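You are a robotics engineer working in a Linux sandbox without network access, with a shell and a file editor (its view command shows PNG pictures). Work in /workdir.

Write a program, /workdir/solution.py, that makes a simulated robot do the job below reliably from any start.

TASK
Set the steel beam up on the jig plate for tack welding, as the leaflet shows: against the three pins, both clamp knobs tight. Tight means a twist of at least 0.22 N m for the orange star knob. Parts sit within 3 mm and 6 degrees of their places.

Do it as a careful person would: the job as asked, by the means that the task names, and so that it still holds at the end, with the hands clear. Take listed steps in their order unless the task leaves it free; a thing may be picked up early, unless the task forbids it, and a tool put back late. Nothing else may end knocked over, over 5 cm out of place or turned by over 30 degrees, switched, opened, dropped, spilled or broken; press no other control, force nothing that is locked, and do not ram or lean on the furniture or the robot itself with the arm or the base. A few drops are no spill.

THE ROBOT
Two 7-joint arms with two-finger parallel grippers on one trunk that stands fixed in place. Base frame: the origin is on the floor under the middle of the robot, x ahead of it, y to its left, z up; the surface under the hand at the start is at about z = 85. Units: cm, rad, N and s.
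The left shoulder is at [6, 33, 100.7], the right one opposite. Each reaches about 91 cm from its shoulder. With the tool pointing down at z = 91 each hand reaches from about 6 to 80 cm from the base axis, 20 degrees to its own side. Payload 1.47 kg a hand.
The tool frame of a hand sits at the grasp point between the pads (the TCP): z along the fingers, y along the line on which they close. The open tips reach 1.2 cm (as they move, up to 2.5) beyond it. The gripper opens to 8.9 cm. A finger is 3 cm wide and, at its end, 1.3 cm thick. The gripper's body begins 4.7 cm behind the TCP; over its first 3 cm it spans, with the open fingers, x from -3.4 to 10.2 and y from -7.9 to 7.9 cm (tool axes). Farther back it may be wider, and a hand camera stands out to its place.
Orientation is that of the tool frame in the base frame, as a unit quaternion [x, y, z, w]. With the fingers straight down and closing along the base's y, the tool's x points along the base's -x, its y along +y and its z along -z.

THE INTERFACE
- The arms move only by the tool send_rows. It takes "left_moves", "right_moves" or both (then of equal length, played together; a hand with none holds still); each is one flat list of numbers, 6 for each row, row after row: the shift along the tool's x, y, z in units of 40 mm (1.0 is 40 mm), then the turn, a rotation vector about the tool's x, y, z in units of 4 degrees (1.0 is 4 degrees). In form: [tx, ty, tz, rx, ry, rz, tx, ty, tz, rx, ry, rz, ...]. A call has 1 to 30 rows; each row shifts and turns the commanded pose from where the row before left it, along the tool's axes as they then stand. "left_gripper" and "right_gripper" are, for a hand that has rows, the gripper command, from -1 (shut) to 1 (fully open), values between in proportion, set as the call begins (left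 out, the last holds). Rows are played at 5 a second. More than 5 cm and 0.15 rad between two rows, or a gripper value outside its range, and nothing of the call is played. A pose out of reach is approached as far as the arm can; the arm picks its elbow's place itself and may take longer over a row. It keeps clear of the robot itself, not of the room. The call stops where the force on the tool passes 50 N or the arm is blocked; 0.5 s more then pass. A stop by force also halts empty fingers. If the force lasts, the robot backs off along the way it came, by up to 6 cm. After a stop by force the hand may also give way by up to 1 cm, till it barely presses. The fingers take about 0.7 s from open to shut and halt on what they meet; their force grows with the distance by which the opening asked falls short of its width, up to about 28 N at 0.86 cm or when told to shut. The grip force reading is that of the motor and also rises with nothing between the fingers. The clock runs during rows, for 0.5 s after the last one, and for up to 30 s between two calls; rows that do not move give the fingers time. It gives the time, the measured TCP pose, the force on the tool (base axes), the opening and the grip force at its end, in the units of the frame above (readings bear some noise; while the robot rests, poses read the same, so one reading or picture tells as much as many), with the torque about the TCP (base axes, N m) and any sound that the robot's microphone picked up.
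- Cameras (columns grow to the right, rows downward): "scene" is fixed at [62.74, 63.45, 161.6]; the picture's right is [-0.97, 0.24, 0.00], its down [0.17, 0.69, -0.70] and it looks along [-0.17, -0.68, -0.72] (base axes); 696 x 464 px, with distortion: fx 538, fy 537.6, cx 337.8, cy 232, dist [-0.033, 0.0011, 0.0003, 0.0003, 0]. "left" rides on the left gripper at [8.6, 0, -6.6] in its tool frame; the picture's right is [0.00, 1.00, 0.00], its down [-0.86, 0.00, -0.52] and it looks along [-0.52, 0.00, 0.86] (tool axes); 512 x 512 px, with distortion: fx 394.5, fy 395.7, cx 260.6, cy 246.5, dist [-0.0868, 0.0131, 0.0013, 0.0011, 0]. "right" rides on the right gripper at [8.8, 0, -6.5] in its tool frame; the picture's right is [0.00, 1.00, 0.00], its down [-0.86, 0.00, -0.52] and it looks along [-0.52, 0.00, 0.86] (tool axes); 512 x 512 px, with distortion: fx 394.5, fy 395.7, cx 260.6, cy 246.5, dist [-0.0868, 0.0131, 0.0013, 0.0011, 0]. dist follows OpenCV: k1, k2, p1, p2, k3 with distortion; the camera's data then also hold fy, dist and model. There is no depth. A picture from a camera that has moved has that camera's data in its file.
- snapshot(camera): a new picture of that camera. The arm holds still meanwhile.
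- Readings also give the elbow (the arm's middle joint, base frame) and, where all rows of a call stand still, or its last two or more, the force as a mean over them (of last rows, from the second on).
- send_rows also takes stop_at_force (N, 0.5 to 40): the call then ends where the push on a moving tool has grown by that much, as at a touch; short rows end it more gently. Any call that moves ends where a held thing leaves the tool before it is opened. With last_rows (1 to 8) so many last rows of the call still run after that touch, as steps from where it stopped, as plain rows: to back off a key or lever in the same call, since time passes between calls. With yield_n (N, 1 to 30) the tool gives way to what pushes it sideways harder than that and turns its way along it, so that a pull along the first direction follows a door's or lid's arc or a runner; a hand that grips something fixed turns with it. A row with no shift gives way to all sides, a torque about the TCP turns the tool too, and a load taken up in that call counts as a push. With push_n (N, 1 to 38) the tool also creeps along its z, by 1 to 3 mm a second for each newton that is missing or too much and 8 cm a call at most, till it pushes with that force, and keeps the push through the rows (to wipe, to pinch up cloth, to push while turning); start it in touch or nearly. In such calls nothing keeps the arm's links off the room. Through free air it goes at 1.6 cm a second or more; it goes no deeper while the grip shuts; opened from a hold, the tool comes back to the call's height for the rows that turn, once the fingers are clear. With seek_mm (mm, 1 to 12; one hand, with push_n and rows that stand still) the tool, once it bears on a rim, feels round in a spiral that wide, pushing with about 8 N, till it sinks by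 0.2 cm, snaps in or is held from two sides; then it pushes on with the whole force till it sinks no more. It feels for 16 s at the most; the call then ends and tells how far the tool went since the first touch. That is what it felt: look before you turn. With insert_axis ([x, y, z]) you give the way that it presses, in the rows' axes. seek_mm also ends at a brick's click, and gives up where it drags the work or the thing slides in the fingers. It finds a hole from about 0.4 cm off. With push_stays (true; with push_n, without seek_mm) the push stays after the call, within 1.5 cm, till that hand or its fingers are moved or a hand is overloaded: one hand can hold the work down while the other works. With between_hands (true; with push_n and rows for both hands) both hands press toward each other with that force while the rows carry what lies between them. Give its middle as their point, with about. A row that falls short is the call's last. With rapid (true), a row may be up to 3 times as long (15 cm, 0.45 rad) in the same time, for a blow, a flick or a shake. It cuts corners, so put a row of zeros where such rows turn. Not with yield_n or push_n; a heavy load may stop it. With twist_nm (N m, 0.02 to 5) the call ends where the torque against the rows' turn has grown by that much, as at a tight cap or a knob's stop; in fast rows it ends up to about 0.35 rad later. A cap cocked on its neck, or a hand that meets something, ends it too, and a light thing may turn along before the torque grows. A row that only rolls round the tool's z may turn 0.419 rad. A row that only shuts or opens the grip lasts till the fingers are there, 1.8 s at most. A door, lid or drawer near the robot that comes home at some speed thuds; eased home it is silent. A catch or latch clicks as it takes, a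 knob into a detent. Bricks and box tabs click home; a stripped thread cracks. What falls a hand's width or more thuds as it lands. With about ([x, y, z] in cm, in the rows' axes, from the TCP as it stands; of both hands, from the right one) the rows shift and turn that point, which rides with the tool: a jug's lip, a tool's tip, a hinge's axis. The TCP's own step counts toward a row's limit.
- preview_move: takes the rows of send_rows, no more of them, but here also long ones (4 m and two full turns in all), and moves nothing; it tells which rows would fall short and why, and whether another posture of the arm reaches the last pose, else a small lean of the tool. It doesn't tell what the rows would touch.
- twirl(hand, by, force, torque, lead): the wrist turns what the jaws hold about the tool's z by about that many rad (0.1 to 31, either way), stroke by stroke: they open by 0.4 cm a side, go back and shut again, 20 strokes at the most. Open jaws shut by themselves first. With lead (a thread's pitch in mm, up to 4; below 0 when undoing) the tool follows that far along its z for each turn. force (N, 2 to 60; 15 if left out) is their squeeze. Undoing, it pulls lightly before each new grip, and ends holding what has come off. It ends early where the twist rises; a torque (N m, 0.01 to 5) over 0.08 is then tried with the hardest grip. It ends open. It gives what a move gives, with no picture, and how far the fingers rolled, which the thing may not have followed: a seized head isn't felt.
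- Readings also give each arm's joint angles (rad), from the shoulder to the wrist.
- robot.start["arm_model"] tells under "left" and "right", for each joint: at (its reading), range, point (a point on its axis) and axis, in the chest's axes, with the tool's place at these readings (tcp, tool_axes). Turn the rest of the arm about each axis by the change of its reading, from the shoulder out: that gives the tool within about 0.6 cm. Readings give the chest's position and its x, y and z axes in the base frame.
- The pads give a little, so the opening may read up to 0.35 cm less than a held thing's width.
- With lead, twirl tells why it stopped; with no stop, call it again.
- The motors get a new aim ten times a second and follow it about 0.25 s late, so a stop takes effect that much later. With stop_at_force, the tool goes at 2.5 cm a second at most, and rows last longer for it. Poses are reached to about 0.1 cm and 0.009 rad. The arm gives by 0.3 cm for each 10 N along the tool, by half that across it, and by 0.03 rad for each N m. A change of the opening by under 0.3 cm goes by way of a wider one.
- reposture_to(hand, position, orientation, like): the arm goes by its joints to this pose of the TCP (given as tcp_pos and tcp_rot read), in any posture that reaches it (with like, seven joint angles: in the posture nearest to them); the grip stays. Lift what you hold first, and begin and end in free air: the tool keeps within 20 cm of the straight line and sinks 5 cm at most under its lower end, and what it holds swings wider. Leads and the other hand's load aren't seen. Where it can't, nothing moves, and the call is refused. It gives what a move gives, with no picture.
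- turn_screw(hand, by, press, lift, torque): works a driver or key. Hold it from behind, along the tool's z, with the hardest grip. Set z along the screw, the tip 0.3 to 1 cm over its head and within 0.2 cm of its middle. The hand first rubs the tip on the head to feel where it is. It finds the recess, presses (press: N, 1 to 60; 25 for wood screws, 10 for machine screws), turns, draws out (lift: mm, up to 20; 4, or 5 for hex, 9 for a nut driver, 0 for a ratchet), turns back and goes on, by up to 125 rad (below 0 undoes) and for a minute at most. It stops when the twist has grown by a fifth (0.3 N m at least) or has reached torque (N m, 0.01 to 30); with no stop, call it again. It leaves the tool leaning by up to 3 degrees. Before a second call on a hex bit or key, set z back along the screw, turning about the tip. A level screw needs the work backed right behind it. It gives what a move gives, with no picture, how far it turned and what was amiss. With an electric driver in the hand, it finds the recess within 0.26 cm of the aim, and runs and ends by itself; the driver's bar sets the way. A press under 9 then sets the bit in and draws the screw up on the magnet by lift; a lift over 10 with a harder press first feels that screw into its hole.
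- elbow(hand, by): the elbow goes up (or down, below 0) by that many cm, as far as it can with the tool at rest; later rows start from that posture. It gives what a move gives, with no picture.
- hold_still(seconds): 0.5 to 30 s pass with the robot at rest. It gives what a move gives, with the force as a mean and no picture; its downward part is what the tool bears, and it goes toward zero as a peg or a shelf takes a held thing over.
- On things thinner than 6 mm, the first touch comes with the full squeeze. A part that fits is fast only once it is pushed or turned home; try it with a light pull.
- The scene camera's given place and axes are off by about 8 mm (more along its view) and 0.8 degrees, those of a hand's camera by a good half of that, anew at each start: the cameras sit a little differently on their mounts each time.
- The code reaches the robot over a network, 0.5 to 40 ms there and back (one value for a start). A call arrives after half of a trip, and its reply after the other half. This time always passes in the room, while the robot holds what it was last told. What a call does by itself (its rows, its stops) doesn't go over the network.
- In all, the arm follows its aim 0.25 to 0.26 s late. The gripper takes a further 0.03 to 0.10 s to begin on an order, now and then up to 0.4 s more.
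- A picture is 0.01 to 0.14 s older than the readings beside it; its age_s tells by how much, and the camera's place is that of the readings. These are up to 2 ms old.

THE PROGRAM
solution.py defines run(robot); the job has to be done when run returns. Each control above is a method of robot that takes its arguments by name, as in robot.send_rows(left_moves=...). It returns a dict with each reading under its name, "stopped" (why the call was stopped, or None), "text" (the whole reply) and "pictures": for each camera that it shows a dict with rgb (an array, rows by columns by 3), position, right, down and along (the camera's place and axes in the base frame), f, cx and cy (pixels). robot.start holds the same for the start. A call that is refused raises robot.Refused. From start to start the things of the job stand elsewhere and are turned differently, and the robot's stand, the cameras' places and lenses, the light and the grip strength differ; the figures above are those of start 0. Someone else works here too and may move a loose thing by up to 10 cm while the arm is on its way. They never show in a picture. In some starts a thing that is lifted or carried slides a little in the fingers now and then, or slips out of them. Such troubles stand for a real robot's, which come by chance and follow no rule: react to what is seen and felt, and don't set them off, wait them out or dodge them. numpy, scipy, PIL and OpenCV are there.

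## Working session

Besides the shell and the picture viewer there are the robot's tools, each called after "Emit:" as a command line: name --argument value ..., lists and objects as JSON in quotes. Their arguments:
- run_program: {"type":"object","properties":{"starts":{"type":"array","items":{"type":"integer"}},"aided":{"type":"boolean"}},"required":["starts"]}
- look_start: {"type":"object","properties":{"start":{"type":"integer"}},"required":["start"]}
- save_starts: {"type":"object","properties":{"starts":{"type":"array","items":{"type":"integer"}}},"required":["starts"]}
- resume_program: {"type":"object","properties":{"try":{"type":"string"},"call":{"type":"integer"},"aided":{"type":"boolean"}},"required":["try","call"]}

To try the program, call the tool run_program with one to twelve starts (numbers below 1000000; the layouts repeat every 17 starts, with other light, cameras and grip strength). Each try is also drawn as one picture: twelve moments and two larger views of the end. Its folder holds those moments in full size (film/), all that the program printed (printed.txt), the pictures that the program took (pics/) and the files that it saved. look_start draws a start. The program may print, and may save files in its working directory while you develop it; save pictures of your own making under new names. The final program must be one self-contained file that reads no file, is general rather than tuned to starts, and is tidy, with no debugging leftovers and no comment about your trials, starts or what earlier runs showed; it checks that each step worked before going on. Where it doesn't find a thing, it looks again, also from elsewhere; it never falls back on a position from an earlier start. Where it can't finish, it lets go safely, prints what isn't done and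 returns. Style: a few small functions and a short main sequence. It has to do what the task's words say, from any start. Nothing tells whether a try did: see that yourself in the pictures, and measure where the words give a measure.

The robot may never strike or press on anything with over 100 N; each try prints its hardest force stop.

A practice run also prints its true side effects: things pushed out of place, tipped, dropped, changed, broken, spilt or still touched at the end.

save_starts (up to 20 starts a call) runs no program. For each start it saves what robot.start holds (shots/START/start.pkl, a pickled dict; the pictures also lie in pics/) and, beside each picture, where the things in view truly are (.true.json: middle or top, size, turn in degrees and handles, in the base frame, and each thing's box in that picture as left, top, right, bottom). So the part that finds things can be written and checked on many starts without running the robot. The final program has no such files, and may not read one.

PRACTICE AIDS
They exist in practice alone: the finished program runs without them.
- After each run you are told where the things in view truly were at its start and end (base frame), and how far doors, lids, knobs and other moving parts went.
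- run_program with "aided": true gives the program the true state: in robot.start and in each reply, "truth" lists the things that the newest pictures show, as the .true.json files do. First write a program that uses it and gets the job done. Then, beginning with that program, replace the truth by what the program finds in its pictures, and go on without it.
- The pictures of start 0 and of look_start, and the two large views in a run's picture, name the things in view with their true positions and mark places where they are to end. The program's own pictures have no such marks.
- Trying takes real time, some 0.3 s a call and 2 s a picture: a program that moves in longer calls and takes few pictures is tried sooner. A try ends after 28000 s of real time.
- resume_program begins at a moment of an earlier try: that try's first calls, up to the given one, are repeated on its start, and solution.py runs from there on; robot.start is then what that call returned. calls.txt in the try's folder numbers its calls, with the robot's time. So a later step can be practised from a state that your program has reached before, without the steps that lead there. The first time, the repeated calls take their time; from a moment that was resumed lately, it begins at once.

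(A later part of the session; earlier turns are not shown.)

View /workdir/pics/sheet0.png

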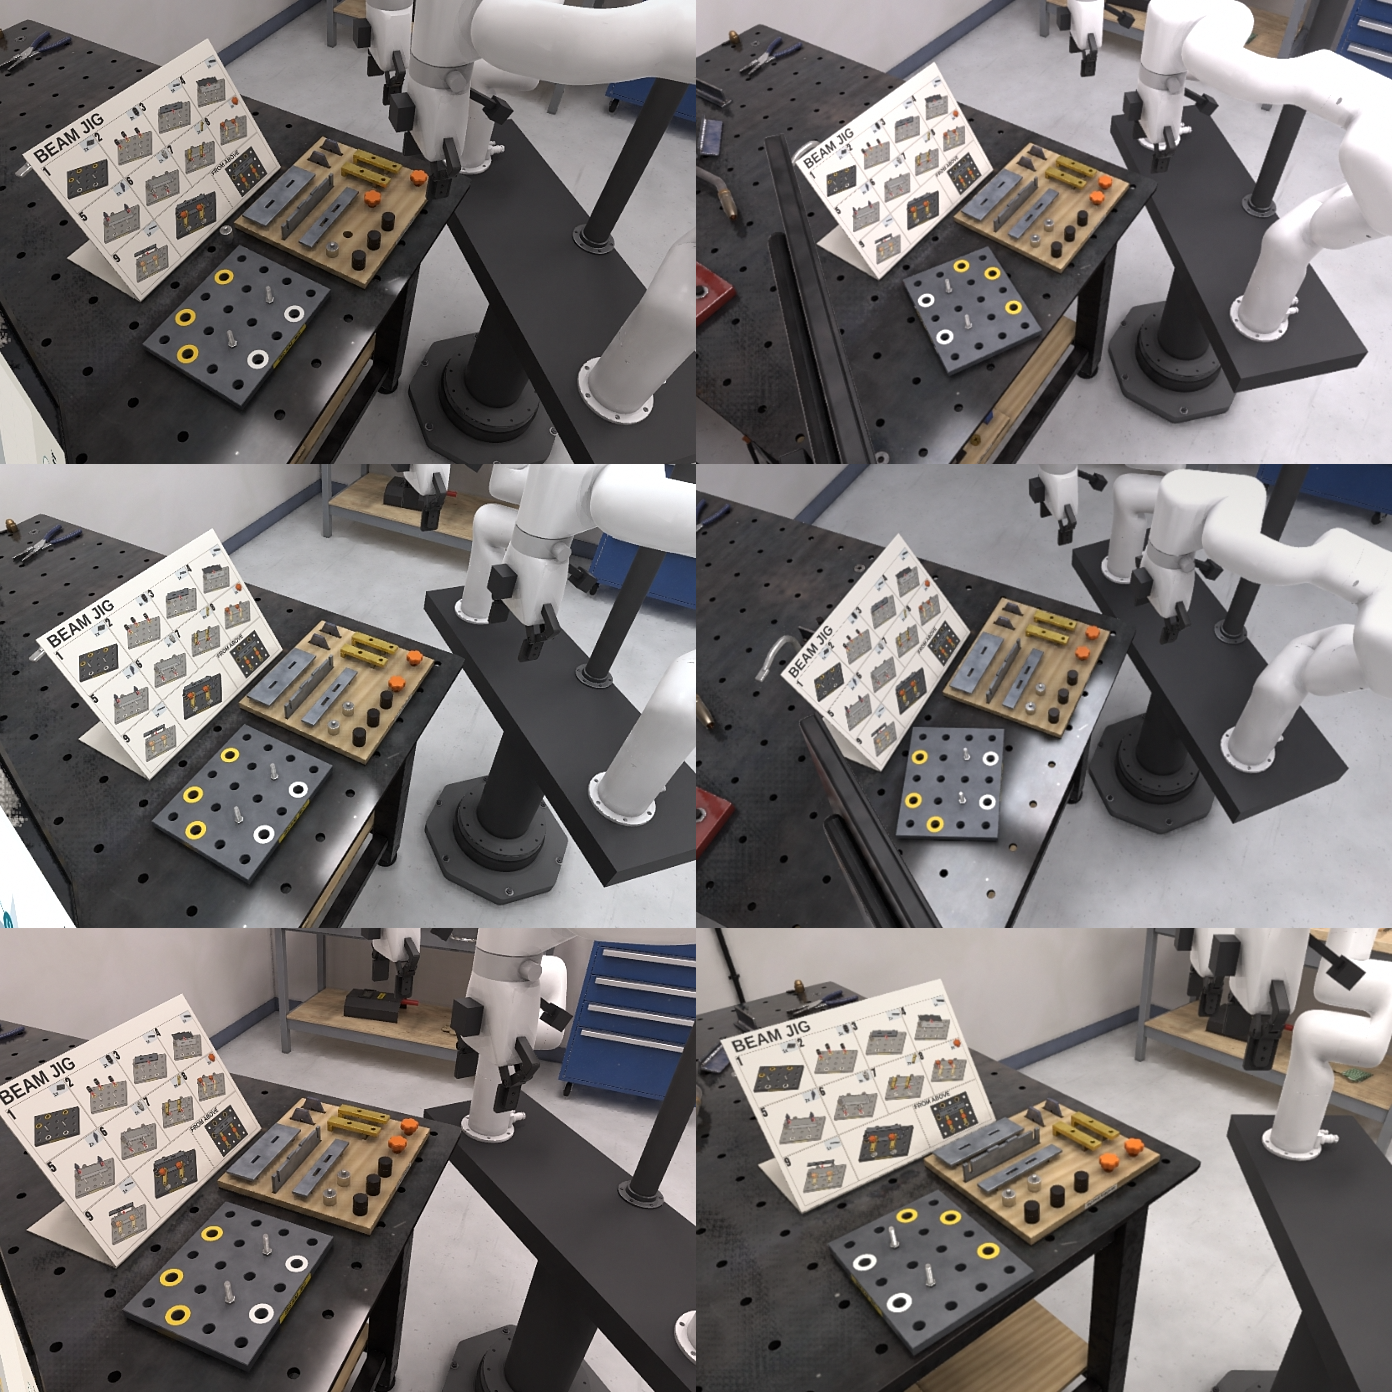

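View /workdir/pics/sheet1.png

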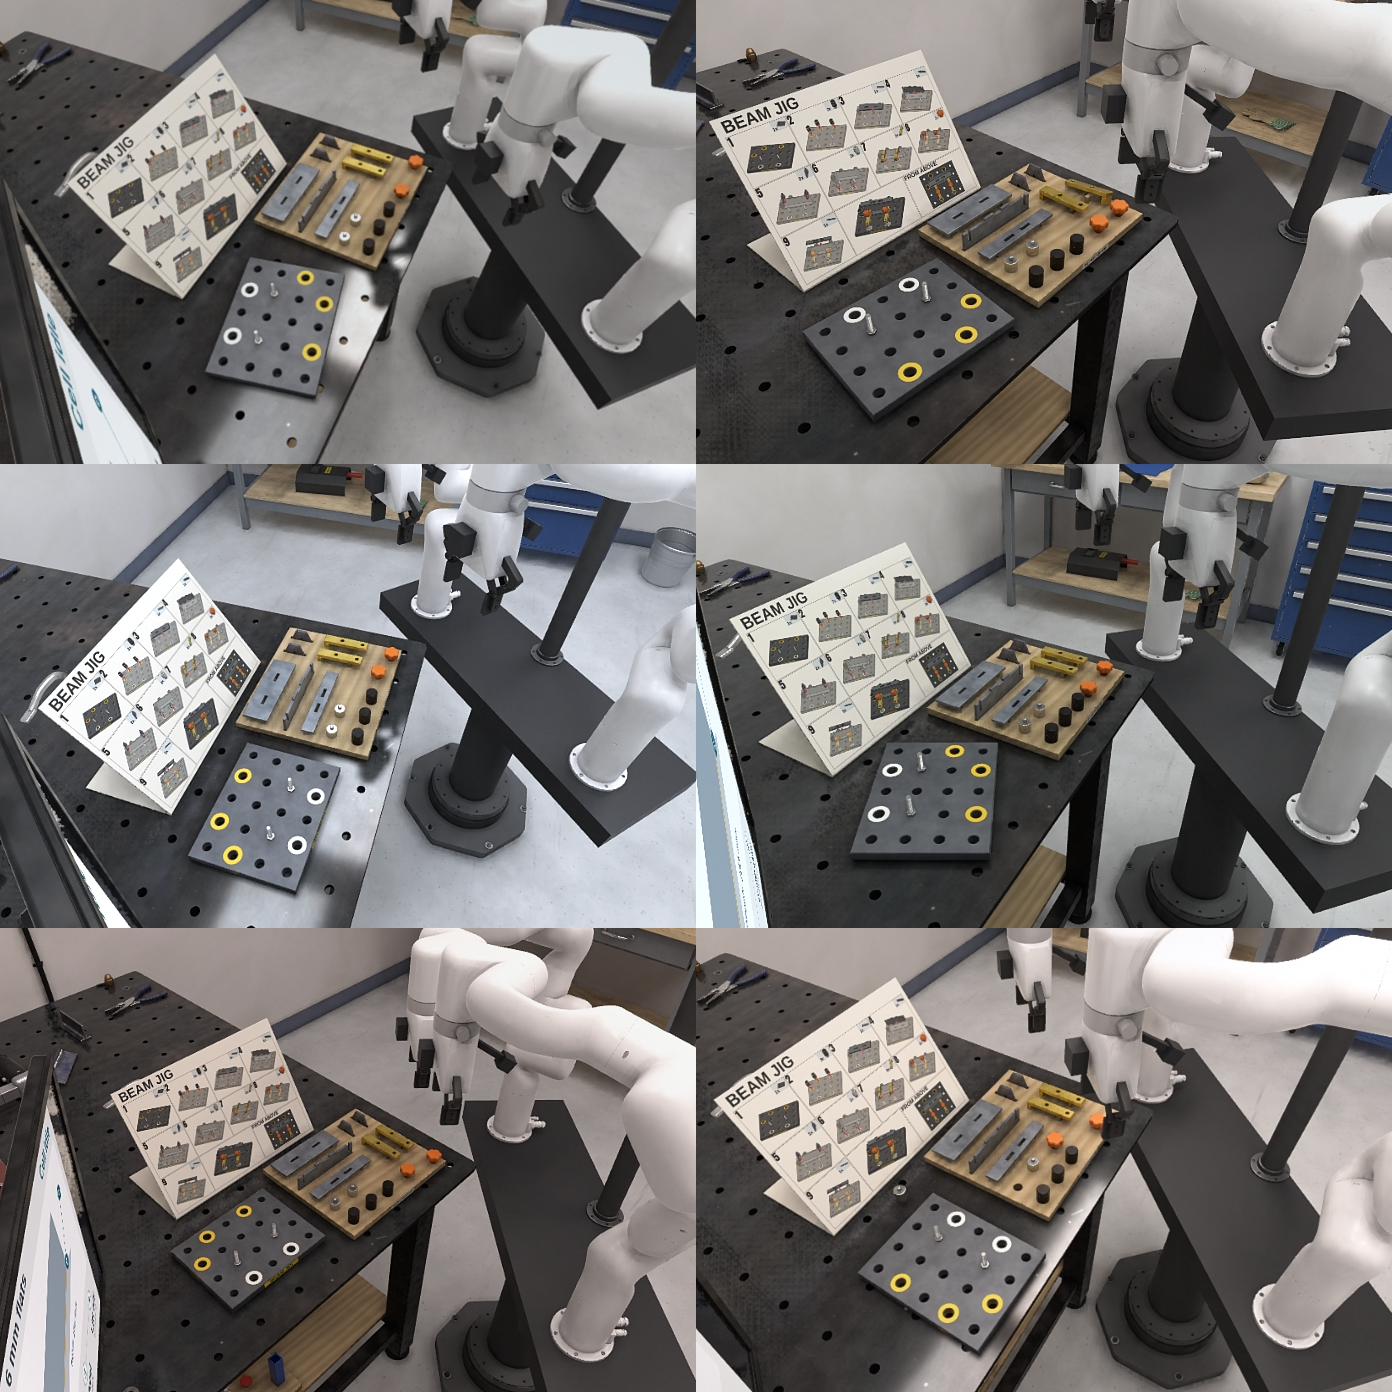

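View /workdir/pics/sheet2.png

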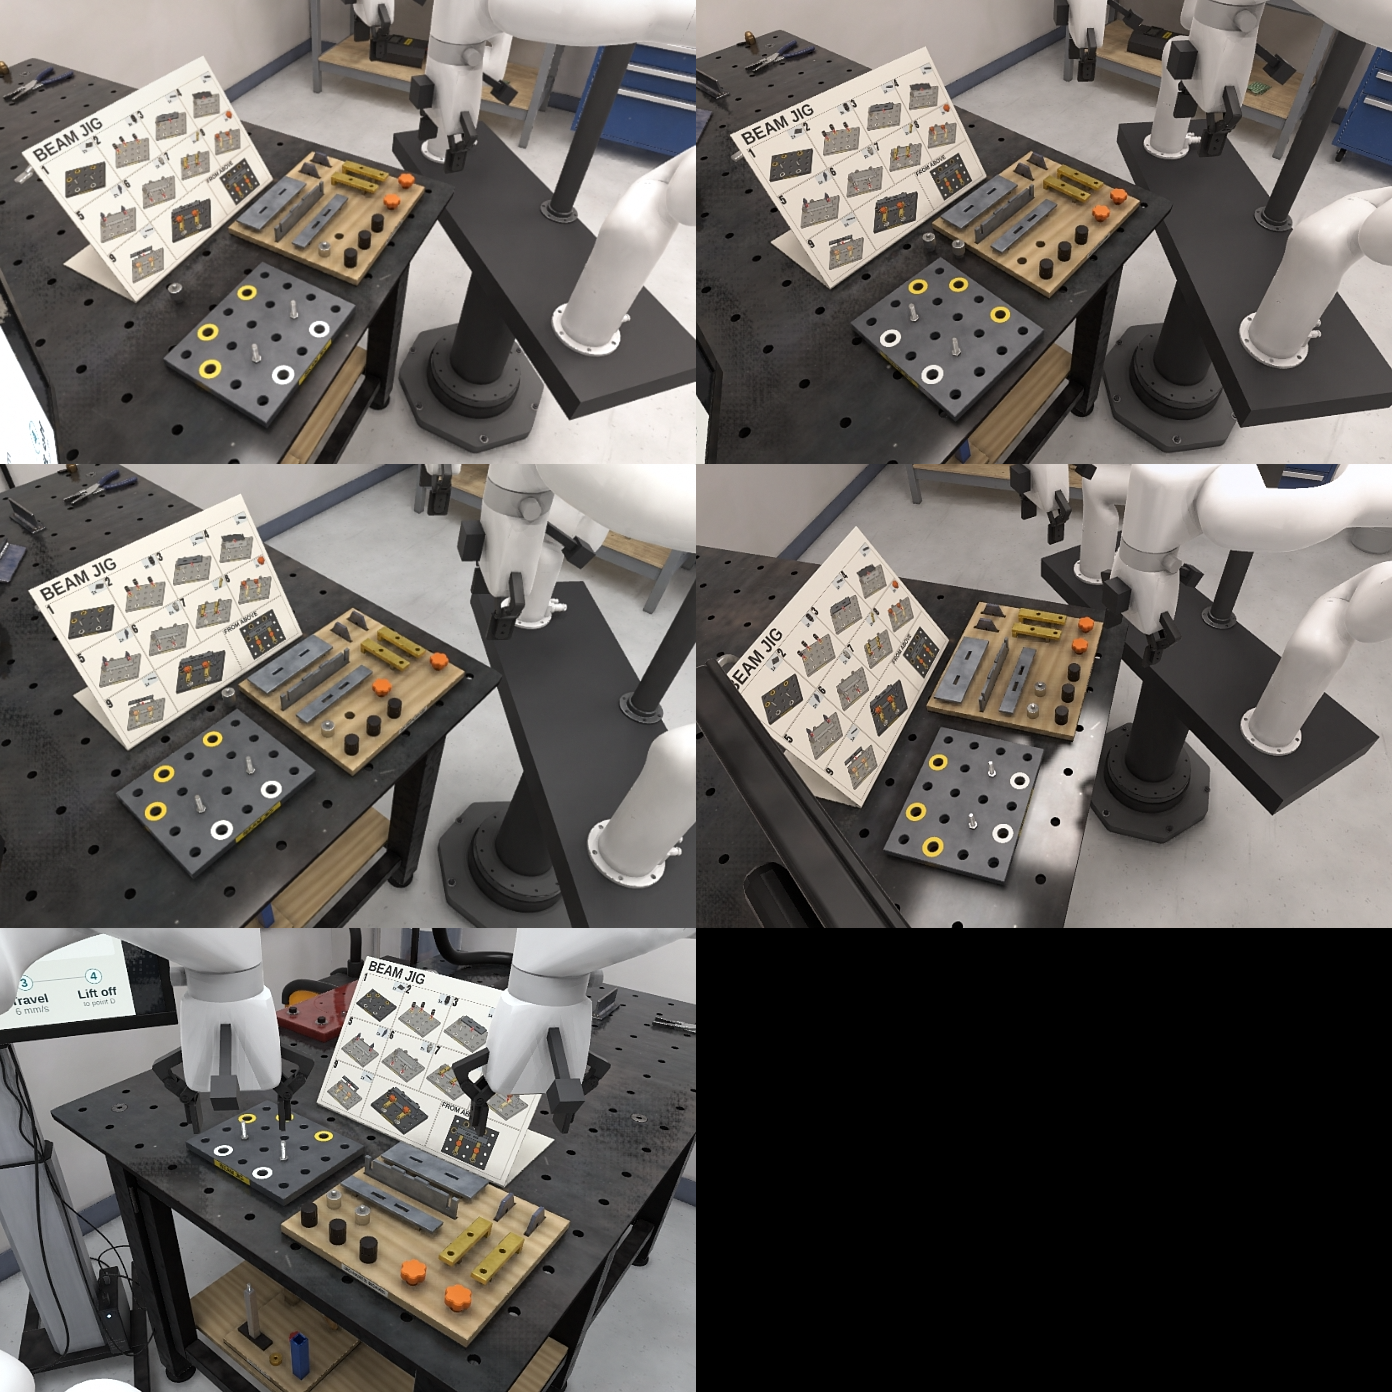

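```bash
cd /workdir; python3 -c "
import pickle, cv2, numpy as np, json
for s in range(17):
    T={}
    things=[]
    for c in ['scene','left','right']:
        t=json.load(open(f'shots/{s}/pics/000_{c}.true.json'))
        for th in t['things']:
            k=(th['name'],tuple(th['centre']))
            if k not in T: T[k]=th
    b=[t for t in T.values() if t['name']=='jig parts board'][0]
    a=np.radians(b['yaw']); R=np.array([[np.cos(a),np.sin(a)],[-np.sin(a),np.cos(a)]])
    print('start',s, b['centre'])
    for t in T.values():
        p=R@(np.array(t['centre'][:2])-b['centre'][:2])
        key=(t['name'],round(p[0]*2)/2,round(p[1]*2)/2,t['yaw'],t['tilt'])
        if s==2 or t['name'] in ('orange star knob','silver heel post','jig plate') or t['tilt'] or t['yaw'] not in(-135,-45): print('   %-20s %6.2f %6.2f z %.1f yaw %6.1f tilt %s'%(t['name'],p[0],p[1],t['centre'][2],(t['yaw']-b['yaw']+180)%360-180,t['tilt']),t['size'],t['foot_top_z'], [k for k in t if k not in ('name','centre','size','yaw','tilt','foot_top_z','box')])
"
```

```text
start 0 [44.2, -12.4, 86.7]
   jig plate            -32.53   0.00 z 87.8 yaw    0.0 tilt 0 [25.0, 20.0, 5.6] [85.0, 90.6] []
   silver heel post     -13.01  -6.08 z 87.7 yaw    0.0 tilt 0 [2.3, 2.3, 4.2] [85.6, 89.8] []
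   silver heel post     -19.37  13.44 z 87.1 yaw -162.0 tilt 0 [2.3, 2.3, 4.2] [85.0, 89.2] []
   orange star knob       1.91  -6.15 z 88.3 yaw   26.0 tilt 0 [3.4, 3.4, 2.6] [87.0, 89.6] []
   orange star knob      12.23 -11.24 z 88.3 yaw    0.0 tilt 0 [3.4, 3.4, 2.6] [87.0, 89.6] []
start 1 [47.7, -1.8, 86.7]
   jig plate            -33.87  -3.61 z 87.8 yaw -119.0 tilt 0 [25.0, 20.0, 5.6] [85.0, 90.6] []
   silver heel post     -13.08  -6.01 z 87.7 yaw    0.0 tilt 0 [2.3, 2.3, 4.2] [85.6, 89.8] []
   silver heel post      -7.42  -6.01 z 87.7 yaw    0.0 tilt 0 [2.3, 2.3, 4.2] [85.6, 89.8] []
   orange star knob       5.44 -11.24 z 88.3 yaw    0.0 tilt 0 [3.4, 3.4, 2.6] [87.0, 89.6] []
   orange star knob      11.24 -10.25 z 88.3 yaw  -32.0 tilt 0 [3.4, 3.4, 2.6] [87.0, 89.6] []
start 2 [54.8, -1.8, 86.7]
   jig plate            -32.53   0.00 z 87.8 yaw    0.0 tilt 0 [25.0, 20.0, 5.6] [85.0, 90.6] []
   black locating pin   -13.08 -11.53 z 87.8 yaw    0.0 tilt 0 [2.5, 2.5, 4.4] [85.6, 90.0] []
   black locating pin    -7.42 -11.53 z 87.8 yaw    0.0 tilt 0 [2.5, 2.5, 4.4] [85.6, 90.0] []
   black locating pin    -1.77 -11.53 z 87.8 yaw    0.0 tilt 0 [2.5, 2.5, 4.4] [85.6, 90.0] []
   wide flange           -6.08  10.47 z 88.2 yaw    0.0 tilt 0 [17.4, 5.6, 0.6] [87.9, 88.5] []
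   notched web           -6.08   3.68 z 88.2 yaw    0.0 tilt 0 [17.4, 0.6, 5.5] [85.5, 91.0] []
   blued gusset           7.42   9.97 z 87.6 yaw   90.0 tilt 0 [5.4, 0.6, 4.4] [85.4, 89.8] []
   blued gusset          12.52   9.97 z 87.6 yaw   90.0 tilt 0 [5.4, 0.6, 4.4] [85.4, 89.8] []
   narrow flange         -6.01  -1.20 z 88.2 yaw    0.0 tilt 0 [17.4, 2.8, 0.6] [87.9, 88.5] []
   silver heel post     -13.01  -6.08 z 87.7 yaw    0.0 tilt 0 [2.3, 2.3, 4.2] [85.6, 89.8] []
   gold clamp strap       7.42  -1.48 z 88.2 yaw    0.0 tilt 0 [2.2, 10.5, 2.4] [87.0, 89.4] []
   silver heel post      -7.42  -6.01 z 87.7 yaw    0.0 tilt 0 [2.3, 2.3, 4.2] [85.6, 89.8] []
   gold clamp strap      12.52  -1.48 z 88.2 yaw    0.0 tilt 0 [2.2, 10.5, 2.4] [87.0, 89.4] []
   orange star knob       3.11 -11.46 z 88.3 yaw    0.0 tilt 0 [3.4, 3.4, 2.6] [87.0, 89.6] []
   orange star knob      12.23 -11.24 z 88.3 yaw    0.0 tilt 0 [3.4, 3.4, 2.6] [87.0, 89.6] []
   jig parts board        0.00   0.00 z 86.7 yaw    0.0 tilt 0 [32.0, 29.0, 3.4] [85.0, 88.4] []
start 3 [47.7, -1.8, 86.7]
   jig plate            -34.72   2.05 z 87.8 yaw   22.0 tilt 0 [25.0, 20.0, 5.6] [85.0, 90.6] []
   silver heel post     -13.08  -6.01 z 87.7 yaw    0.0 tilt 0 [2.3, 2.3, 4.2] [85.6, 89.8] []
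   silver heel post      -7.42  -6.01 z 87.7 yaw    0.0 tilt 0 [2.3, 2.3, 4.2] [85.6, 89.8] []
   orange star knob       5.44 -11.24 z 88.3 yaw    0.0 tilt 0 [3.4, 3.4, 2.6] [87.0, 89.6] []
   orange star knob      12.23 -11.24 z 88.3 yaw    0.0 tilt 0 [3.4, 3.4, 2.6] [87.0, 89.6] []
start 4 [51.3, -19.4, 86.7]
   jig plate            -32.39   0.00 z 87.8 yaw    0.0 tilt 0 [25.0, 20.0, 5.6] [85.0, 90.6] []
   silver heel post     -12.94  -6.01 z 87.7 yaw    0.0 tilt 0 [2.3, 2.3, 4.2] [85.6, 89.8] []
   silver heel post      -7.35  -5.94 z 87.7 yaw    0.0 tilt 0 [2.3, 2.3, 4.2] [85.6, 89.8] []
   orange star knob       5.52 -11.17 z 88.3 yaw    0.0 tilt 0 [3.4, 3.4, 2.6] [87.0, 89.6] []
   orange star knob      12.30 -11.17 z 88.3 yaw    0.0 tilt 0 [3.4, 3.4, 2.6] [87.0, 89.6] []
start 5 [61.9, -8.8, 86.7]
   jig plate            -29.70  -6.93 z 87.8 yaw  -92.0 tilt 0 [25.0, 20.0, 5.6] [85.0, 90.6] []
   silver heel post     -12.94  -6.01 z 87.7 yaw    0.0 tilt 0 [2.3, 2.3, 4.2] [85.6, 89.8] []
   silver heel post      -7.35  -5.94 z 87.7 yaw    0.0 tilt 0 [2.3, 2.3, 4.2] [85.6, 89.8] []
   orange star knob       5.52 -11.17 z 88.3 yaw    0.0 tilt 0 [3.4, 3.4, 2.6] [87.0, 89.6] []
   orange star knob      12.30 -11.17 z 88.3 yaw    0.0 tilt 0 [3.4, 3.4, 2.6] [87.0, 89.6] []
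start 6 [51.3, -12.4, 86.7]
   jig plate            -34.72  -2.76 z 87.8 yaw -166.0 tilt 0 [25.0, 20.0, 5.6] [85.0, 90.6] []
   silver heel post     -13.01  -6.08 z 87.7 yaw    0.0 tilt 0 [2.3, 2.3, 4.2] [85.6, 89.8] []
   silver heel post      -7.42  -6.01 z 87.7 yaw    0.0 tilt 0 [2.3, 2.3, 4.2] [85.6, 89.8] []
   orange star knob       4.24 -12.16 z 88.3 yaw  162.0 tilt 0 [3.4, 3.4, 2.6] [87.0, 89.6] []
   orange star knob      14.28 -11.88 z 88.3 yaw  -53.0 tilt 0 [3.4, 3.4, 2.6] [87.0, 89.6] []
start 7 [51.3, 8.8, 86.7]
   jig plate            -32.60  -2.90 z 87.8 yaw  174.0 tilt 0 [25.0, 20.0, 5.6] [85.0, 90.6] []
   silver heel post     -13.01  -6.08 z 87.7 yaw    0.0 tilt 0 [2.3, 2.3, 4.2] [85.6, 89.8] []
   silver heel post      -7.42  -6.01 z 87.7 yaw    0.0 tilt 0 [2.3, 2.3, 4.2] [85.6, 89.8] []
   gold clamp strap      14.21  -2.62 z 87.8 yaw  176.0 tilt 17 [2.2, 10.5, 2.4] [85.7, 90.0] []
   orange star knob       5.44 -11.24 z 88.3 yaw    0.0 tilt 0 [3.4, 3.4, 2.6] [87.0, 89.6] []
   orange star knob      12.30 -11.31 z 88.3 yaw    0.0 tilt 0 [3.4, 3.4, 2.6] [87.0, 89.6] []
start 8 [54.8, -8.8, 86.7]
   jig plate            -32.53   0.00 z 87.8 yaw    0.0 tilt 0 [25.0, 20.0, 5.6] [85.0, 90.6] []
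   silver heel post     -12.94  -6.01 z 87.7 yaw    0.0 tilt 0 [2.3, 2.3, 4.2] [85.6, 89.8] []
   silver heel post      -7.35  -5.94 z 87.7 yaw    0.0 tilt 0 [2.3, 2.3, 4.2] [85.6, 89.8] []
   orange star knob       5.52 -11.17 z 88.3 yaw    0.0 tilt 0 [3.4, 3.4, 2.6] [87.0, 89.6] []
   orange star knob      12.09 -12.66 z 88.3 yaw    6.0 tilt 0 [3.4, 3.4, 2.6] [87.0, 89.6] []
start 9 [51.3, -5.3, 86.7]
   jig plate            -34.08  -0.85 z 87.8 yaw -151.0 tilt 0 [25.0, 20.0, 5.6] [85.0, 90.6] []
   silver heel post     -12.94  -6.01 z 87.7 yaw    0.0 tilt 0 [2.3, 2.3, 4.2] [85.6, 89.8] []
   silver heel post      -7.42  -6.01 z 87.7 yaw    0.0 tilt 0 [2.3, 2.3, 4.2] [85.6, 89.8] []
   orange star knob       3.18 -11.53 z 88.3 yaw  161.0 tilt 0 [3.4, 3.4, 2.6] [87.0, 89.6] []
   orange star knob      12.37 -11.24 z 88.3 yaw    0.0 tilt 0 [3.4, 3.4, 2.6] [87.0, 89.6] []
start 10 [51.3, -5.3, 86.7]
   jig plate            -32.46  -0.07 z 87.8 yaw    0.0 tilt 0 [25.0, 20.0, 5.6] [85.0, 90.6] []
   silver heel post     -12.94  -6.01 z 87.7 yaw    0.0 tilt 0 [2.3, 2.3, 4.2] [85.6, 89.8] []
   silver heel post      -7.42  -6.01 z 87.7 yaw    0.0 tilt 0 [2.3, 2.3, 4.2] [85.6, 89.8] []
   orange star knob       5.52 -11.17 z 88.3 yaw    0.0 tilt 0 [3.4, 3.4, 2.6] [87.0, 89.6] []
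   orange star knob      13.51 -12.66 z 88.3 yaw    9.0 tilt 0 [3.4, 3.4, 2.6] [87.0, 89.6] []
start 11 [44.2, -12.4, 86.7]
   jig plate            -32.53  -5.09 z 87.8 yaw   89.0 tilt 0 [25.0, 20.0, 5.6] [85.0, 90.6] []
   silver heel post     -25.74  12.02 z 87.1 yaw   84.0 tilt 0 [2.3, 2.3, 4.2] [85.0, 89.2] []
   silver heel post      -7.42  -6.01 z 87.7 yaw    0.0 tilt 0 [2.3, 2.3, 4.2] [85.6, 89.8] []
   orange star knob      -0.28  -6.93 z 88.3 yaw  -16.0 tilt 0 [3.4, 3.4, 2.6] [87.0, 89.6] []
   orange star knob       9.12 -11.81 z 88.3 yaw  -51.0 tilt 0 [3.4, 3.4, 2.6] [87.0, 89.6] []
start 12 [47.7, -1.8, 86.7]
   jig plate            -33.38  -6.51 z 87.8 yaw   -2.0 tilt 0 [25.0, 20.0, 5.6] [85.0, 90.6] []
   silver heel post     -13.08  -6.01 z 87.7 yaw    0.0 tilt 0 [2.3, 2.3, 4.2] [85.6, 89.8] []
   silver heel post     -34.37  11.31 z 87.1 yaw  -95.0 tilt 0 [2.3, 2.3, 4.2] [85.0, 89.2] []
   orange star knob       5.44 -11.24 z 88.3 yaw    0.0 tilt 0 [3.4, 3.4, 2.6] [87.0, 89.6] []
   orange star knob      13.65 -10.96 z 88.3 yaw   -1.0 tilt 0 [3.4, 3.4, 2.6] [87.0, 89.6] []
start 13 [47.7, 5.3, 86.7]
   jig plate            -32.10  -5.52 z 87.8 yaw  -93.0 tilt 0 [25.0, 20.0, 5.6] [85.0, 90.6] []
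   silver heel post     -20.15  10.82 z 87.1 yaw   50.0 tilt 0 [2.3, 2.3, 4.2] [85.0, 89.2] []
   silver heel post     -18.03   5.16 z 87.1 yaw  -78.0 tilt 0 [2.3, 2.3, 4.2] [85.0, 89.2] []
   orange star knob       5.52 -11.17 z 88.3 yaw    0.0 tilt 0 [3.4, 3.4, 2.6] [87.0, 89.6] []
   orange star knob      12.30 -11.17 z 88.3 yaw    0.0 tilt 0 [3.4, 3.4, 2.6] [87.0, 89.6] []
start 14 [51.3, 1.8, 86.7]
   jig plate            -32.39   0.00 z 87.8 yaw    0.0 tilt 0 [25.0, 20.0, 5.6] [85.0, 90.6] []
   silver heel post     -12.94  -6.01 z 87.7 yaw    0.0 tilt 0 [2.3, 2.3, 4.2] [85.6, 89.8] []
   silver heel post     -19.30  13.08 z 87.1 yaw   18.0 tilt 0 [2.3, 2.3, 4.2] [85.0, 89.2] []
   orange star knob       0.35  -6.86 z 88.3 yaw -110.0 tilt 0 [3.4, 3.4, 2.6] [87.0, 89.6] []
   orange star knob      13.15 -10.18 z 88.3 yaw  -62.0 tilt 0 [3.4, 3.4, 2.6] [87.0, 89.6] []
start 15 [47.7, -1.8, 86.7]
   jig plate            -32.53   0.00 z 87.8 yaw    0.0 tilt 0 [25.0, 20.0, 5.6] [85.0, 90.6] []
   silver heel post     -13.08  -6.01 z 87.7 yaw    0.0 tilt 0 [2.3, 2.3, 4.2] [85.6, 89.8] []
   silver heel post      -7.42  -6.01 z 87.7 yaw    0.0 tilt 0 [2.3, 2.3, 4.2] [85.6, 89.8] []
   orange star knob       5.44 -11.24 z 88.3 yaw    0.0 tilt 0 [3.4, 3.4, 2.6] [87.0, 89.6] []
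   orange star knob      12.23 -11.24 z 88.3 yaw    0.0 tilt 0 [3.4, 3.4, 2.6] [87.0, 89.6] []
start 16 [47.7, -1.8, 86.7]
   jig plate            -32.53   0.00 z 87.8 yaw    0.0 tilt 0 [25.0, 20.0, 5.6] [85.0, 90.6] []
   silver heel post     -13.08  -6.01 z 87.7 yaw    0.0 tilt 0 [2.3, 2.3, 4.2] [85.6, 89.8] []
   silver heel post      -7.42  -6.01 z 87.7 yaw    0.0 tilt 0 [2.3, 2.3, 4.2] [85.6, 89.8] []
   orange star knob       5.44 -11.24 z 88.3 yaw    0.0 tilt 0 [3.4, 3.4, 2.6] [87.0, 89.6] []
   orange star knob      12.23 -11.24 z 88.3 yaw    0.0 tilt 0 [3.4, 3.4, 2.6] [87.0, 89.6] []
```

Emit:
look_start --start 7

```text
time_s: 0.0
left_tcp_pos: [39.73, 32.22, 111.3]
left_tcp_rot: [0.0, 1.0, 0.0, 0.0]
left_force: [0.4, 0.4, 0.6]
left_wrist_torque: [-0.03, 0.0, -0.01]
left_gripper_width: 8.89
left_gripper_force: 0.1
left_joint angles: [1.447, -0.922, -0.796, 2.005, -0.628, 1.824, -2.428]
left_elbow: [7.04, 54.44, 121.23]
right_tcp_pos: [38.7, -5.97, 119.0]
right_tcp_rot: [0.0, 1.0, 0.0, 0.0]
right_force: [0.7, 0.2, 0.7]
right_wrist_torque: [-0.01, 0.01, 0.0]
right_gripper_width: 8.89
right_gripper_force: 0.1
right_joint angles: [0.607, -0.099, 0.075, 1.503, 0.007, 1.737, -2.457]
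right_elbow: [7.89, -31.41, 130.19]
chest position: [-0.01, 0.0, 100.69]
chest axes: [[1.0, 0.0, 0.0], [0.0, 1.0, 0.0], [0.0, 0.0, 1.0]]
pictures: runs/002_start7/pics/000_scene.png, runs/002_start7/pics/000_right.png, runs/002_start7/pics/000_left.png
```

View /workdir/runs/002_start7/pics/000_right.png

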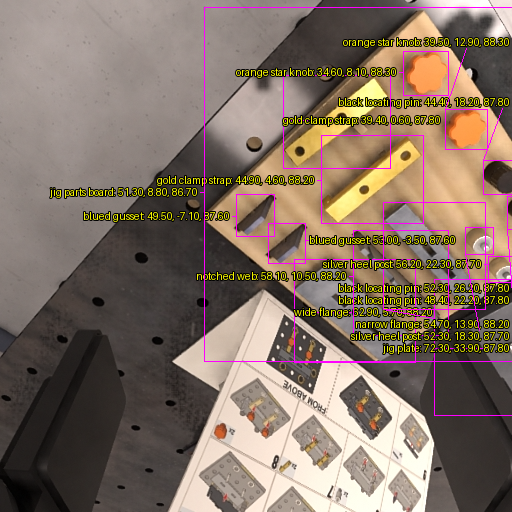

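```bash
cd /workdir; ls runs runs/*; python3 -c "
import pickle, cv2, numpy as np, json
d=pickle.load(open(f'shots/7/start.pkl','rb'))
a=d['pictures']['scene']['rgb'][40:320,0:500]
cv2.imwrite('pics/a.png',cv2.resize(a[...,::-1],None,fx=3,fy=3,interpolation=cv2.INTER_CUBIC))
"
```

```text
runs:
002_start7

runs/002_start7:
pics
```

View /workdir/pics/a.png

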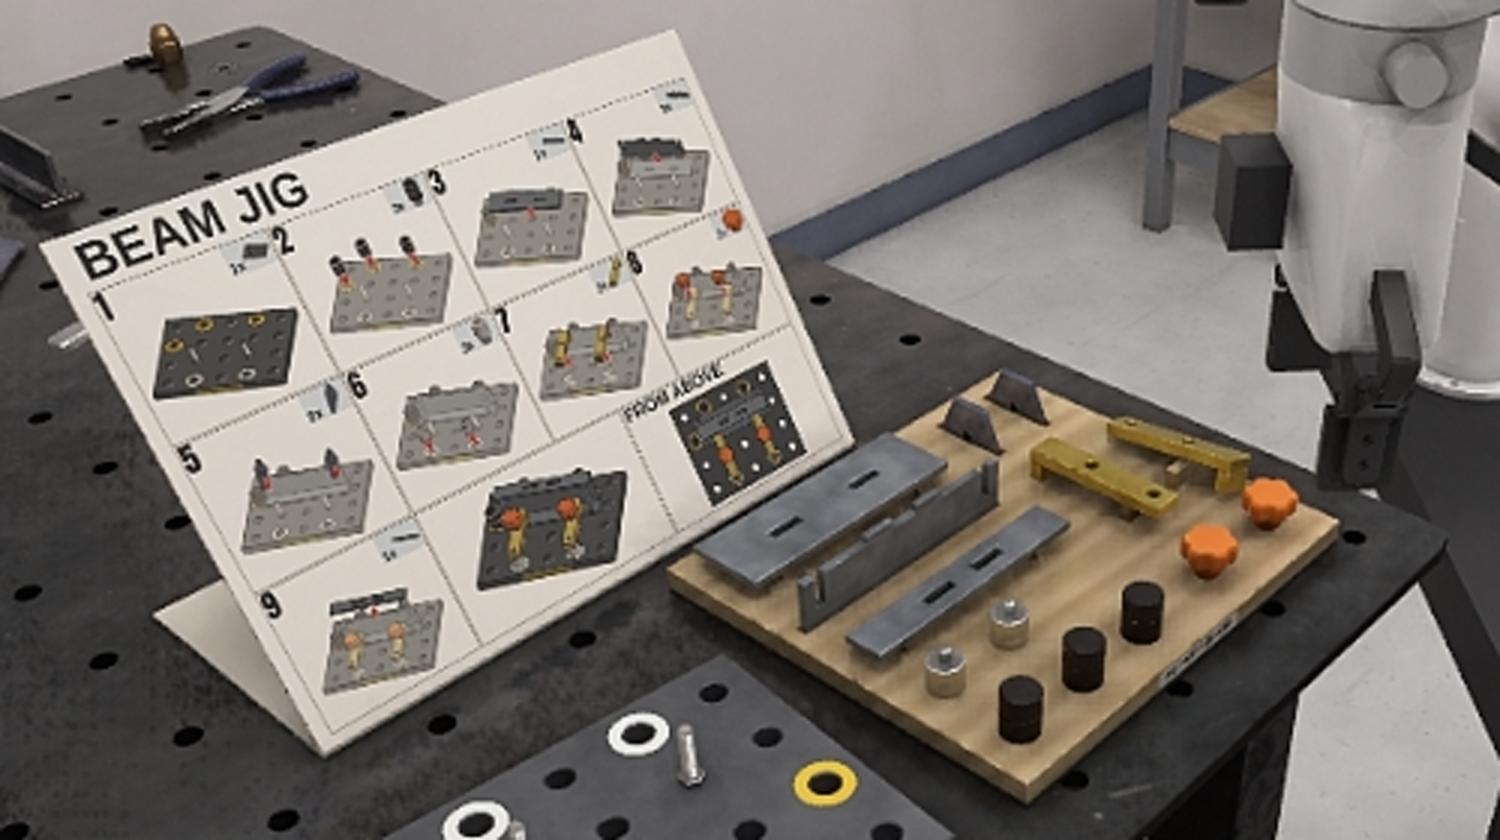

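```bash
mkdir -p /workdir/dev; cd /workdir; cat > dev/geo.py <<'E'
import numpy as np, cv2, pickle, json
from scipy.spatial.transform import Rotation as Rot
class Cam:
    def __init__(s,d):
        s.p=np.array(d['position'],float); s.R=np.array([d['right'],d['down'],d['along']],float).T
        s.K=np.array([[d['f'],0,d['cx']],[0,d.get('fy',d['f']),d['cy']],[0,0,1]]); s.D=np.array(d.get('dist',[0]*5),float)
        s.rgb=d.get('rgb')
    def proj(s,P):
        P=np.atleast_2d(P); q=(P-s.p)@s.R
        return cv2.projectPoints(q.reshape(-1,1,3),np.zeros(3),np.zeros(3),s.K,s.D)[0].reshape(-1,2)
    def ray(s,uv):
        n=cv2.undistortPoints(np.array(uv,float).reshape(-1,1,2),s.K,s.D).reshape(-1,2)
        return np.c_[n,np.ones(len(n))]@s.R.T
    def onz(s,uv,z):
        r=s.ray(uv); return s.p+r*((z-s.p[2])/r[:,2:3])
def tri(cams,uvs):
    A=np.zeros((3,3));b=np.zeros(3)
    for c,uv in zip(cams,uvs):
        r=c.ray(uv)[0]; r/=np.linalg.norm(r); M=np.eye(3)-np.outer(r,r); A+=M; b+=M@c.p
    return np.linalg.solve(A,b)
def load(s): return pickle.load(open(f'/workdir/shots/{s}/start.pkl','rb'))
def B(p,c):
    a=np.radians(-135); R=np.array([[np.cos(a),np.sin(a),0],[-np.sin(a),np.cos(a),0],[0,0,1]])
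    return R@(np.array(p)-[c[0],c[1],0])
E
cd dev; python3 -c "
from geo import *
c0=Cam(load(0)['pictures']['scene']); c16=Cam(load(16)['pictures']['scene']); c15=Cam(load(15)['pictures']['scene']); c12=Cam(load(12)['pictures']['scene'])
print(B(c0.onz([138,300],85)[0],(44.2,-12.4)), B(c0.onz([69,258],85)[0],(44.2,-12.4)))
print(B(c12.onz([133,301],85)[0],(47.7,-1.8)), B(c12.onz([64,263],85)[0],(47.7,-1.8)))
for a,b in [((205,57),(366,956-928)),((22,150),(366,28))]:
    pass
print(B(tri([c12,c16],[(22,150),(366,28)]),(47.7,-1.8)))
print(B(tri([c12,c15],[(205,57),(856-696,527-464)]),(47.7,-1.8)))
print(B(c16.onz([513,1186-928],85)[0],(47.7,-1.8)))
"
```

```text
[-35.45190392  19.76371646  85.        ] [-35.13209156  38.5693929   85.        ]
[-38.63856022  20.11559456  85.        ] [-38.43321903  39.44279393  85.        ]
[-39.41323024  32.50943181 112.55094285]
[ -2.17605358  27.46160431 116.02312875]
[ 3.51238228 19.04915445 85.        ]
```

```bash
cd /workdir; cat > dev/xlib.py <<'E'
import numpy as np, cv2, pickle, json, time
from scipy.spatial.transform import Rotation as Rot
LOG=[]
def down(yaw):
    """tool pointing down, tool x along base angle yaw (deg)"""
    a=np.radians(yaw); x=np.array([np.cos(a),np.sin(a),0]); z=np.array([0,0,-1.]); return np.array([x,np.cross(z,x),z]).T
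CAM_P=np.array([8.7,0,-6.55]); CAM_R=np.array([[0,1,0],[-.856,0,-.517],[-.517,0,.856]]).T
def look_pose(cam_pos, along, downv):
    along=np.array(along,float); along/=np.linalg.norm(along); d=np.array(downv,float); d-=along*(d@along); d/=np.linalg.norm(d)
    Rc=np.array([np.cross(d,along),d,along]).T
    R=Rot.from_matrix(Rc@CAM_R.T).as_matrix()
    return np.array(cam_pos)-R@CAM_P, R
class Arm:
    def __init__(s,robot,h):
        s.r=robot; s.h=h; s.last=robot.start; s.sync()
    def meas(s):
        return np.array(s.last[s.h+'_tcp_pos']), Rot.from_quat(s.last[s.h+'_tcp_rot']).as_matrix()
    def sync(s): s.p,s.R=s.meas()
    def rows(s,p,R,step=4.0,ang=0.13,n=None):
        rv=Rot.from_matrix(s.R.T@R).as_rotvec()
        if n is None: n=max(1,int(np.ceil(max(np.linalg.norm(p-s.p)/step,np.linalg.norm(rv)/ang))))
        out=[]; Rk=s.R; d=(p-s.p)/n; dR=Rot.from_rotvec(rv/n).as_matrix()
        for i in range(n):
            out.append(list(Rk.T@d/4)+list(rv/n/np.radians(4))); Rk=Rk@dR
        return out
    def send(s,rows,grip=None,**kw):
        a={s.h+'_moves':[float(x) for r in rows for x in r]}
        if grip is not None: a[s.h+'_gripper']=float(grip)
        s.last=s.r.send_rows(**a,**kw); return s.last
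    def go(s,p,R=None,grip=None,step=4.0,ang=0.13,pad=0,**kw):
        p=np.array(p,float); R=s.R if R is None else R
        rows=s.rows(p,R,step,ang)+[[0]*6]*pad
        for i in range(0,len(rows),30):
            r=s.send(rows[i:i+30],grip,**kw)
            if r['stopped']: break
        mp,mR=s.meas()
        e=mp-p; er=Rot.from_matrix(R.T@mR).as_rotvec()
        print(s.h,'t',r['time_s'],'go',np.round(p,2),'err',np.round(e,2),np.round(er,3),'F',r[s.h+'_force'],'w',r[s.h+'_gripper_width'],'stop',r['stopped'],'pics',list(r.get('pictures',{})))
        if r['stopped'] or np.linalg.norm(e)>0.5 or np.linalg.norm(er)>0.05: print(r['text'][:600]); s.sync()
        else: s.p,s.R=p,R
        return r
    def snap(s,name,cam=None):
        r=s.r.snapshot(camera=cam or s.h)
        d=dict(r['pictures'][cam or s.h]); d['tcp']=s.meas(); d['truth']=r.get('truth')
        pickle.dump(d,open(name+'.pkl','wb')); return d
def truth(r):
    t=r['truth']
    return t['things'] if isinstance(t,dict) and 'things' in t else t
E
cat > dev/x1.py <<'E'
def run(robot):
    print(type(robot.start['truth']), str(robot.start['truth'])[:300])
    print([a for a in dir(robot) if not a.startswith('_')])
    L=Arm(robot,'left'); R=Arm(robot,'right')
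    c=np.array([44.2,-12.4,0]); bx=np.array([-1,-1,0])/2**.5; by=np.array([1,-1,0])/2**.5; bz=np.array([0,0,1.])
    W=lambda x,y,z: c+bx*x+by*y+bz*z
    R.go([25,-40,115])
    up=by*np.sin(.38)+bz*np.cos(.38); n=by*np.cos(.38)-bz*np.sin(.38)
    k=0
    for h,xs in [(23,[-30,-20,-10,-2]),(14,[-2,-10,-20,-30])]:
        for x in xs:
            tgt=W(x,19.7,85)+up*h
            p,Rr=look_pose(tgt-n*16,n,-up)
            L.go(p,Rr); L.snap(f'leaf{k}'); k+=1
    n2=by*np.cos(.7)-bz*np.sin(.7)
    for x in [-30,-16,-3]:
        tgt=W(x,19.7,85)+up*6
        p,Rr=look_pose(tgt-n2*18,n2,-up)
        L.go(p,Rr); r=L.snap(f'leaf{k}'); k+=1
    print(L.last['text'])
E
cat dev/xlib.py dev/x1.py > solution.py
```

```text
(no output)
```

Emit:
run_program --starts '[0]' --aided true

```text
start 0: the program ran to its end; ended at 20 s after 23 calls; force stops 1, the hardest at 54 N; side effects: jig web is still touched; picture: runs/003_start0/film.png
truly, at the start (base frame, cm): jig plate middle [67.2, 10.6, 87.8], turned -135.0 degrees; black locating pin middle [45.3, 5.0, 87.8], turned -135.0 degrees; black locating pin middle [41.3, 1.0, 87.8], turned -135.0 degrees; black locating pin middle [37.3, -3.0, 87.8], turned -135.0 degrees; wide flange middle [55.9, -15.5, 88.2], turned -135.0 degrees; notched web middle [51.1, -10.7, 88.2], turned -135.0 degrees; blued gusset middle [46.0, -24.7, 87.6], turned -45.0 degrees; blued gusset middle [42.4, -28.3, 87.6], turned -45.0 degrees; narrow flange middle [47.6, -7.3, 88.2], turned -135.0 degrees; silver heel post middle [49.1, 1.1, 87.7], turned -135.0 degrees; gold clamp strap middle [37.9, -16.6, 88.2], turned -135.0 degrees; silver heel post middle [67.4, -8.2, 87.1], turned 63.0 degrees; gold clamp strap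 middle [34.3, -20.2, 88.2], turned -135.0 degrees; orange star knob middle [38.5, -9.4, 88.3], turned -109.0 degrees; orange star knob middle [27.6, -13.1, 88.3], turned -135.0 degrees; jig parts board middle [44.2, -12.4, 86.7], turned -135.0 degrees
truly, at the end (base frame, cm): jig plate middle [67.2, 10.6, 87.8], turned -135.0 degrees; black locating pin middle [43.0, 2.4, 87.8], turned -137.0 degrees; black locating pin middle [38.9, -1.3, 87.8], turned -137.0 degrees; black locating pin middle [34.8, -5.1, 87.8], turned -137.0 degrees; wide flange middle [53.0, -18.1, 88.2], turned -137.0 degrees; notched web middle [47.9, -13.7, 88.2], turned -137.0 degrees; blued gusset middle [42.4, -27.4, 87.6], turned -48.0 degrees; blued gusset middle [38.7, -30.7, 87.6], turned -48.0 degrees; narrow flange middle [45.0, -9.6, 88.2], turned -137.0 degrees; silver heel post middle [47.0, 0.6, 88.2], turned 169.0 degrees; gold clamp strap middle [35.0, -18.5, 88.2], turned -138.0 degrees; silver heel post middle [67.4, -8.2, 87.1], turned 63.0 degrees; gold clamp strap middle [31.1, -22.0, 88.2], turned -138.0 degrees; orange star knob middle [35.9, -11.4, 88.3], turned -112.0 degrees; orange star knob middle [24.5, -14.7, 88.3], turned -139.0 degrees; jig leaflet middle [75.6, -19.1, 98.3], turned -135.0 degrees
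 0.682, -0.059, 1.658, 2.986, 0.962, -2.986]
left_elbow: [23.33, 18.54, 120.21]
right_tcp_pos: [25.0, -39.93, 115.0]
right_tcp_rot: [0.0, 1.0, 0.0, 0.001]
right_force: [-0.4, 0.3, 0.2]
right_wrist_torque: [-0.01, 0.02, -0.03]
right_gripper_width: 8.86
right_gripper_force: 0.0
right_joint angles: [0.89, -1.115, -0.433, 2.135, -0.436, 2.04, -2.662]
right_elbow: [-7.48
left t 17.2 go [74.8  -0.57 92.55] err [-0.17 -0.2  -0.23] [-0.005 -0.001 -0.007] F [0.0, 0.8, 0.2] w 8.9 stop None pics []
left t 18.6 go [ 64.9  -10.47  92.55] err [-0.03  0.14 -0.05] [-0.003 -0.004 -0.004] F [2.3, 2.1, 0.2] w 8.9 stop None pics []
left t 20.3 go [ 55.71 -19.66  92.55] err [ 6.14  6.33 -0.25] [-0.03  -0.018 -0.009] F [0.0, 0.5, 0.9] w 8.9 stop stopped in row 4 (left hand): the force on the tool passed its limit at 54 N (the readings are from after the stop); the commanded pose is now the measured one pics []
time_s: 20.3
left_tcp_pos: [61.85, -13.33, 92.3]
left_tcp_rot: [0.705, -0.299, 0.588, 0.259]
left_force: [0.0, 0.5, 0.9]
left_wrist_torque: [-0.01, 0.04, -0.05]
left_gripper_width: 8.9
left_gripper_force: 0.0
left_joint angles: [1.073, 0.607, -0.461, 1.822, 2.876, 0.686, -2.688]
left_elbow: [17.81, 15.88, 121.97]
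right_tcp_pos: [25.04, -39.91, 115.0]
right_tcp_rot: [0.0, 1.0, 0.0, 0.001]
right_force: [0.5, -0.5, 0.7]
right_wrist_torque: [-0.03, 0.01, 0.03]
right_gripper_width: 8.86
right_gripper_force: 0.1
right_joint angles: [0.89, -1.114, -0.433, 2.135, -0.436, 2.04, -2.662]
right_elbow: [-7
time_s: 20.3
left_tcp_pos: [61.85, -13.33, 92.3]
left_tcp_rot: [0.705, -0.299, 0.588, 0.259]
left_force: [0.0, 0.5, 0.9]
left_wrist_torque: [-0.01, 0.04, -0.05]
left_gripper_width: 8.9
left_gripper_force: 0.0
left_joint angles: [1.073, 0.607, -0.461, 1.822, 2.876, 0.686, -2.688]
left_elbow: [17.81, 15.88, 121.97]
right_tcp_pos: [25.04, -39.91, 115.0]
right_tcp_rot: [0.0, 1.0, 0.0, 0.001]
right_force: [0.5, -0.5, 0.7]
right_wrist_torque: [-0.03, 0.01, 0.03]
right_gripper_width: 8.86
right_gripper_force: 0.1
right_joint angles: [0.89, -1.114, -0.433, 2.135, -0.436, 2.04, -2.662]
right_elbow: [-7.48, -52.96, 118.23]
left joints allow a turn about the tool's z of: [1.571, -6.283]
chest position: [0.02, 0.02, 100.71]
chest axes: [[1.0, 0.0, -0.0001], [0.0, 1.0, -0.0001], [0.0001, 0.0001, 1.0]]
stops so far: 4, the hardest at 54 N
stopped in row 4 (left hand): the force on the tool passed its limit at 54 N (the readings are from after the stop); the commanded pose is now the measured one
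```

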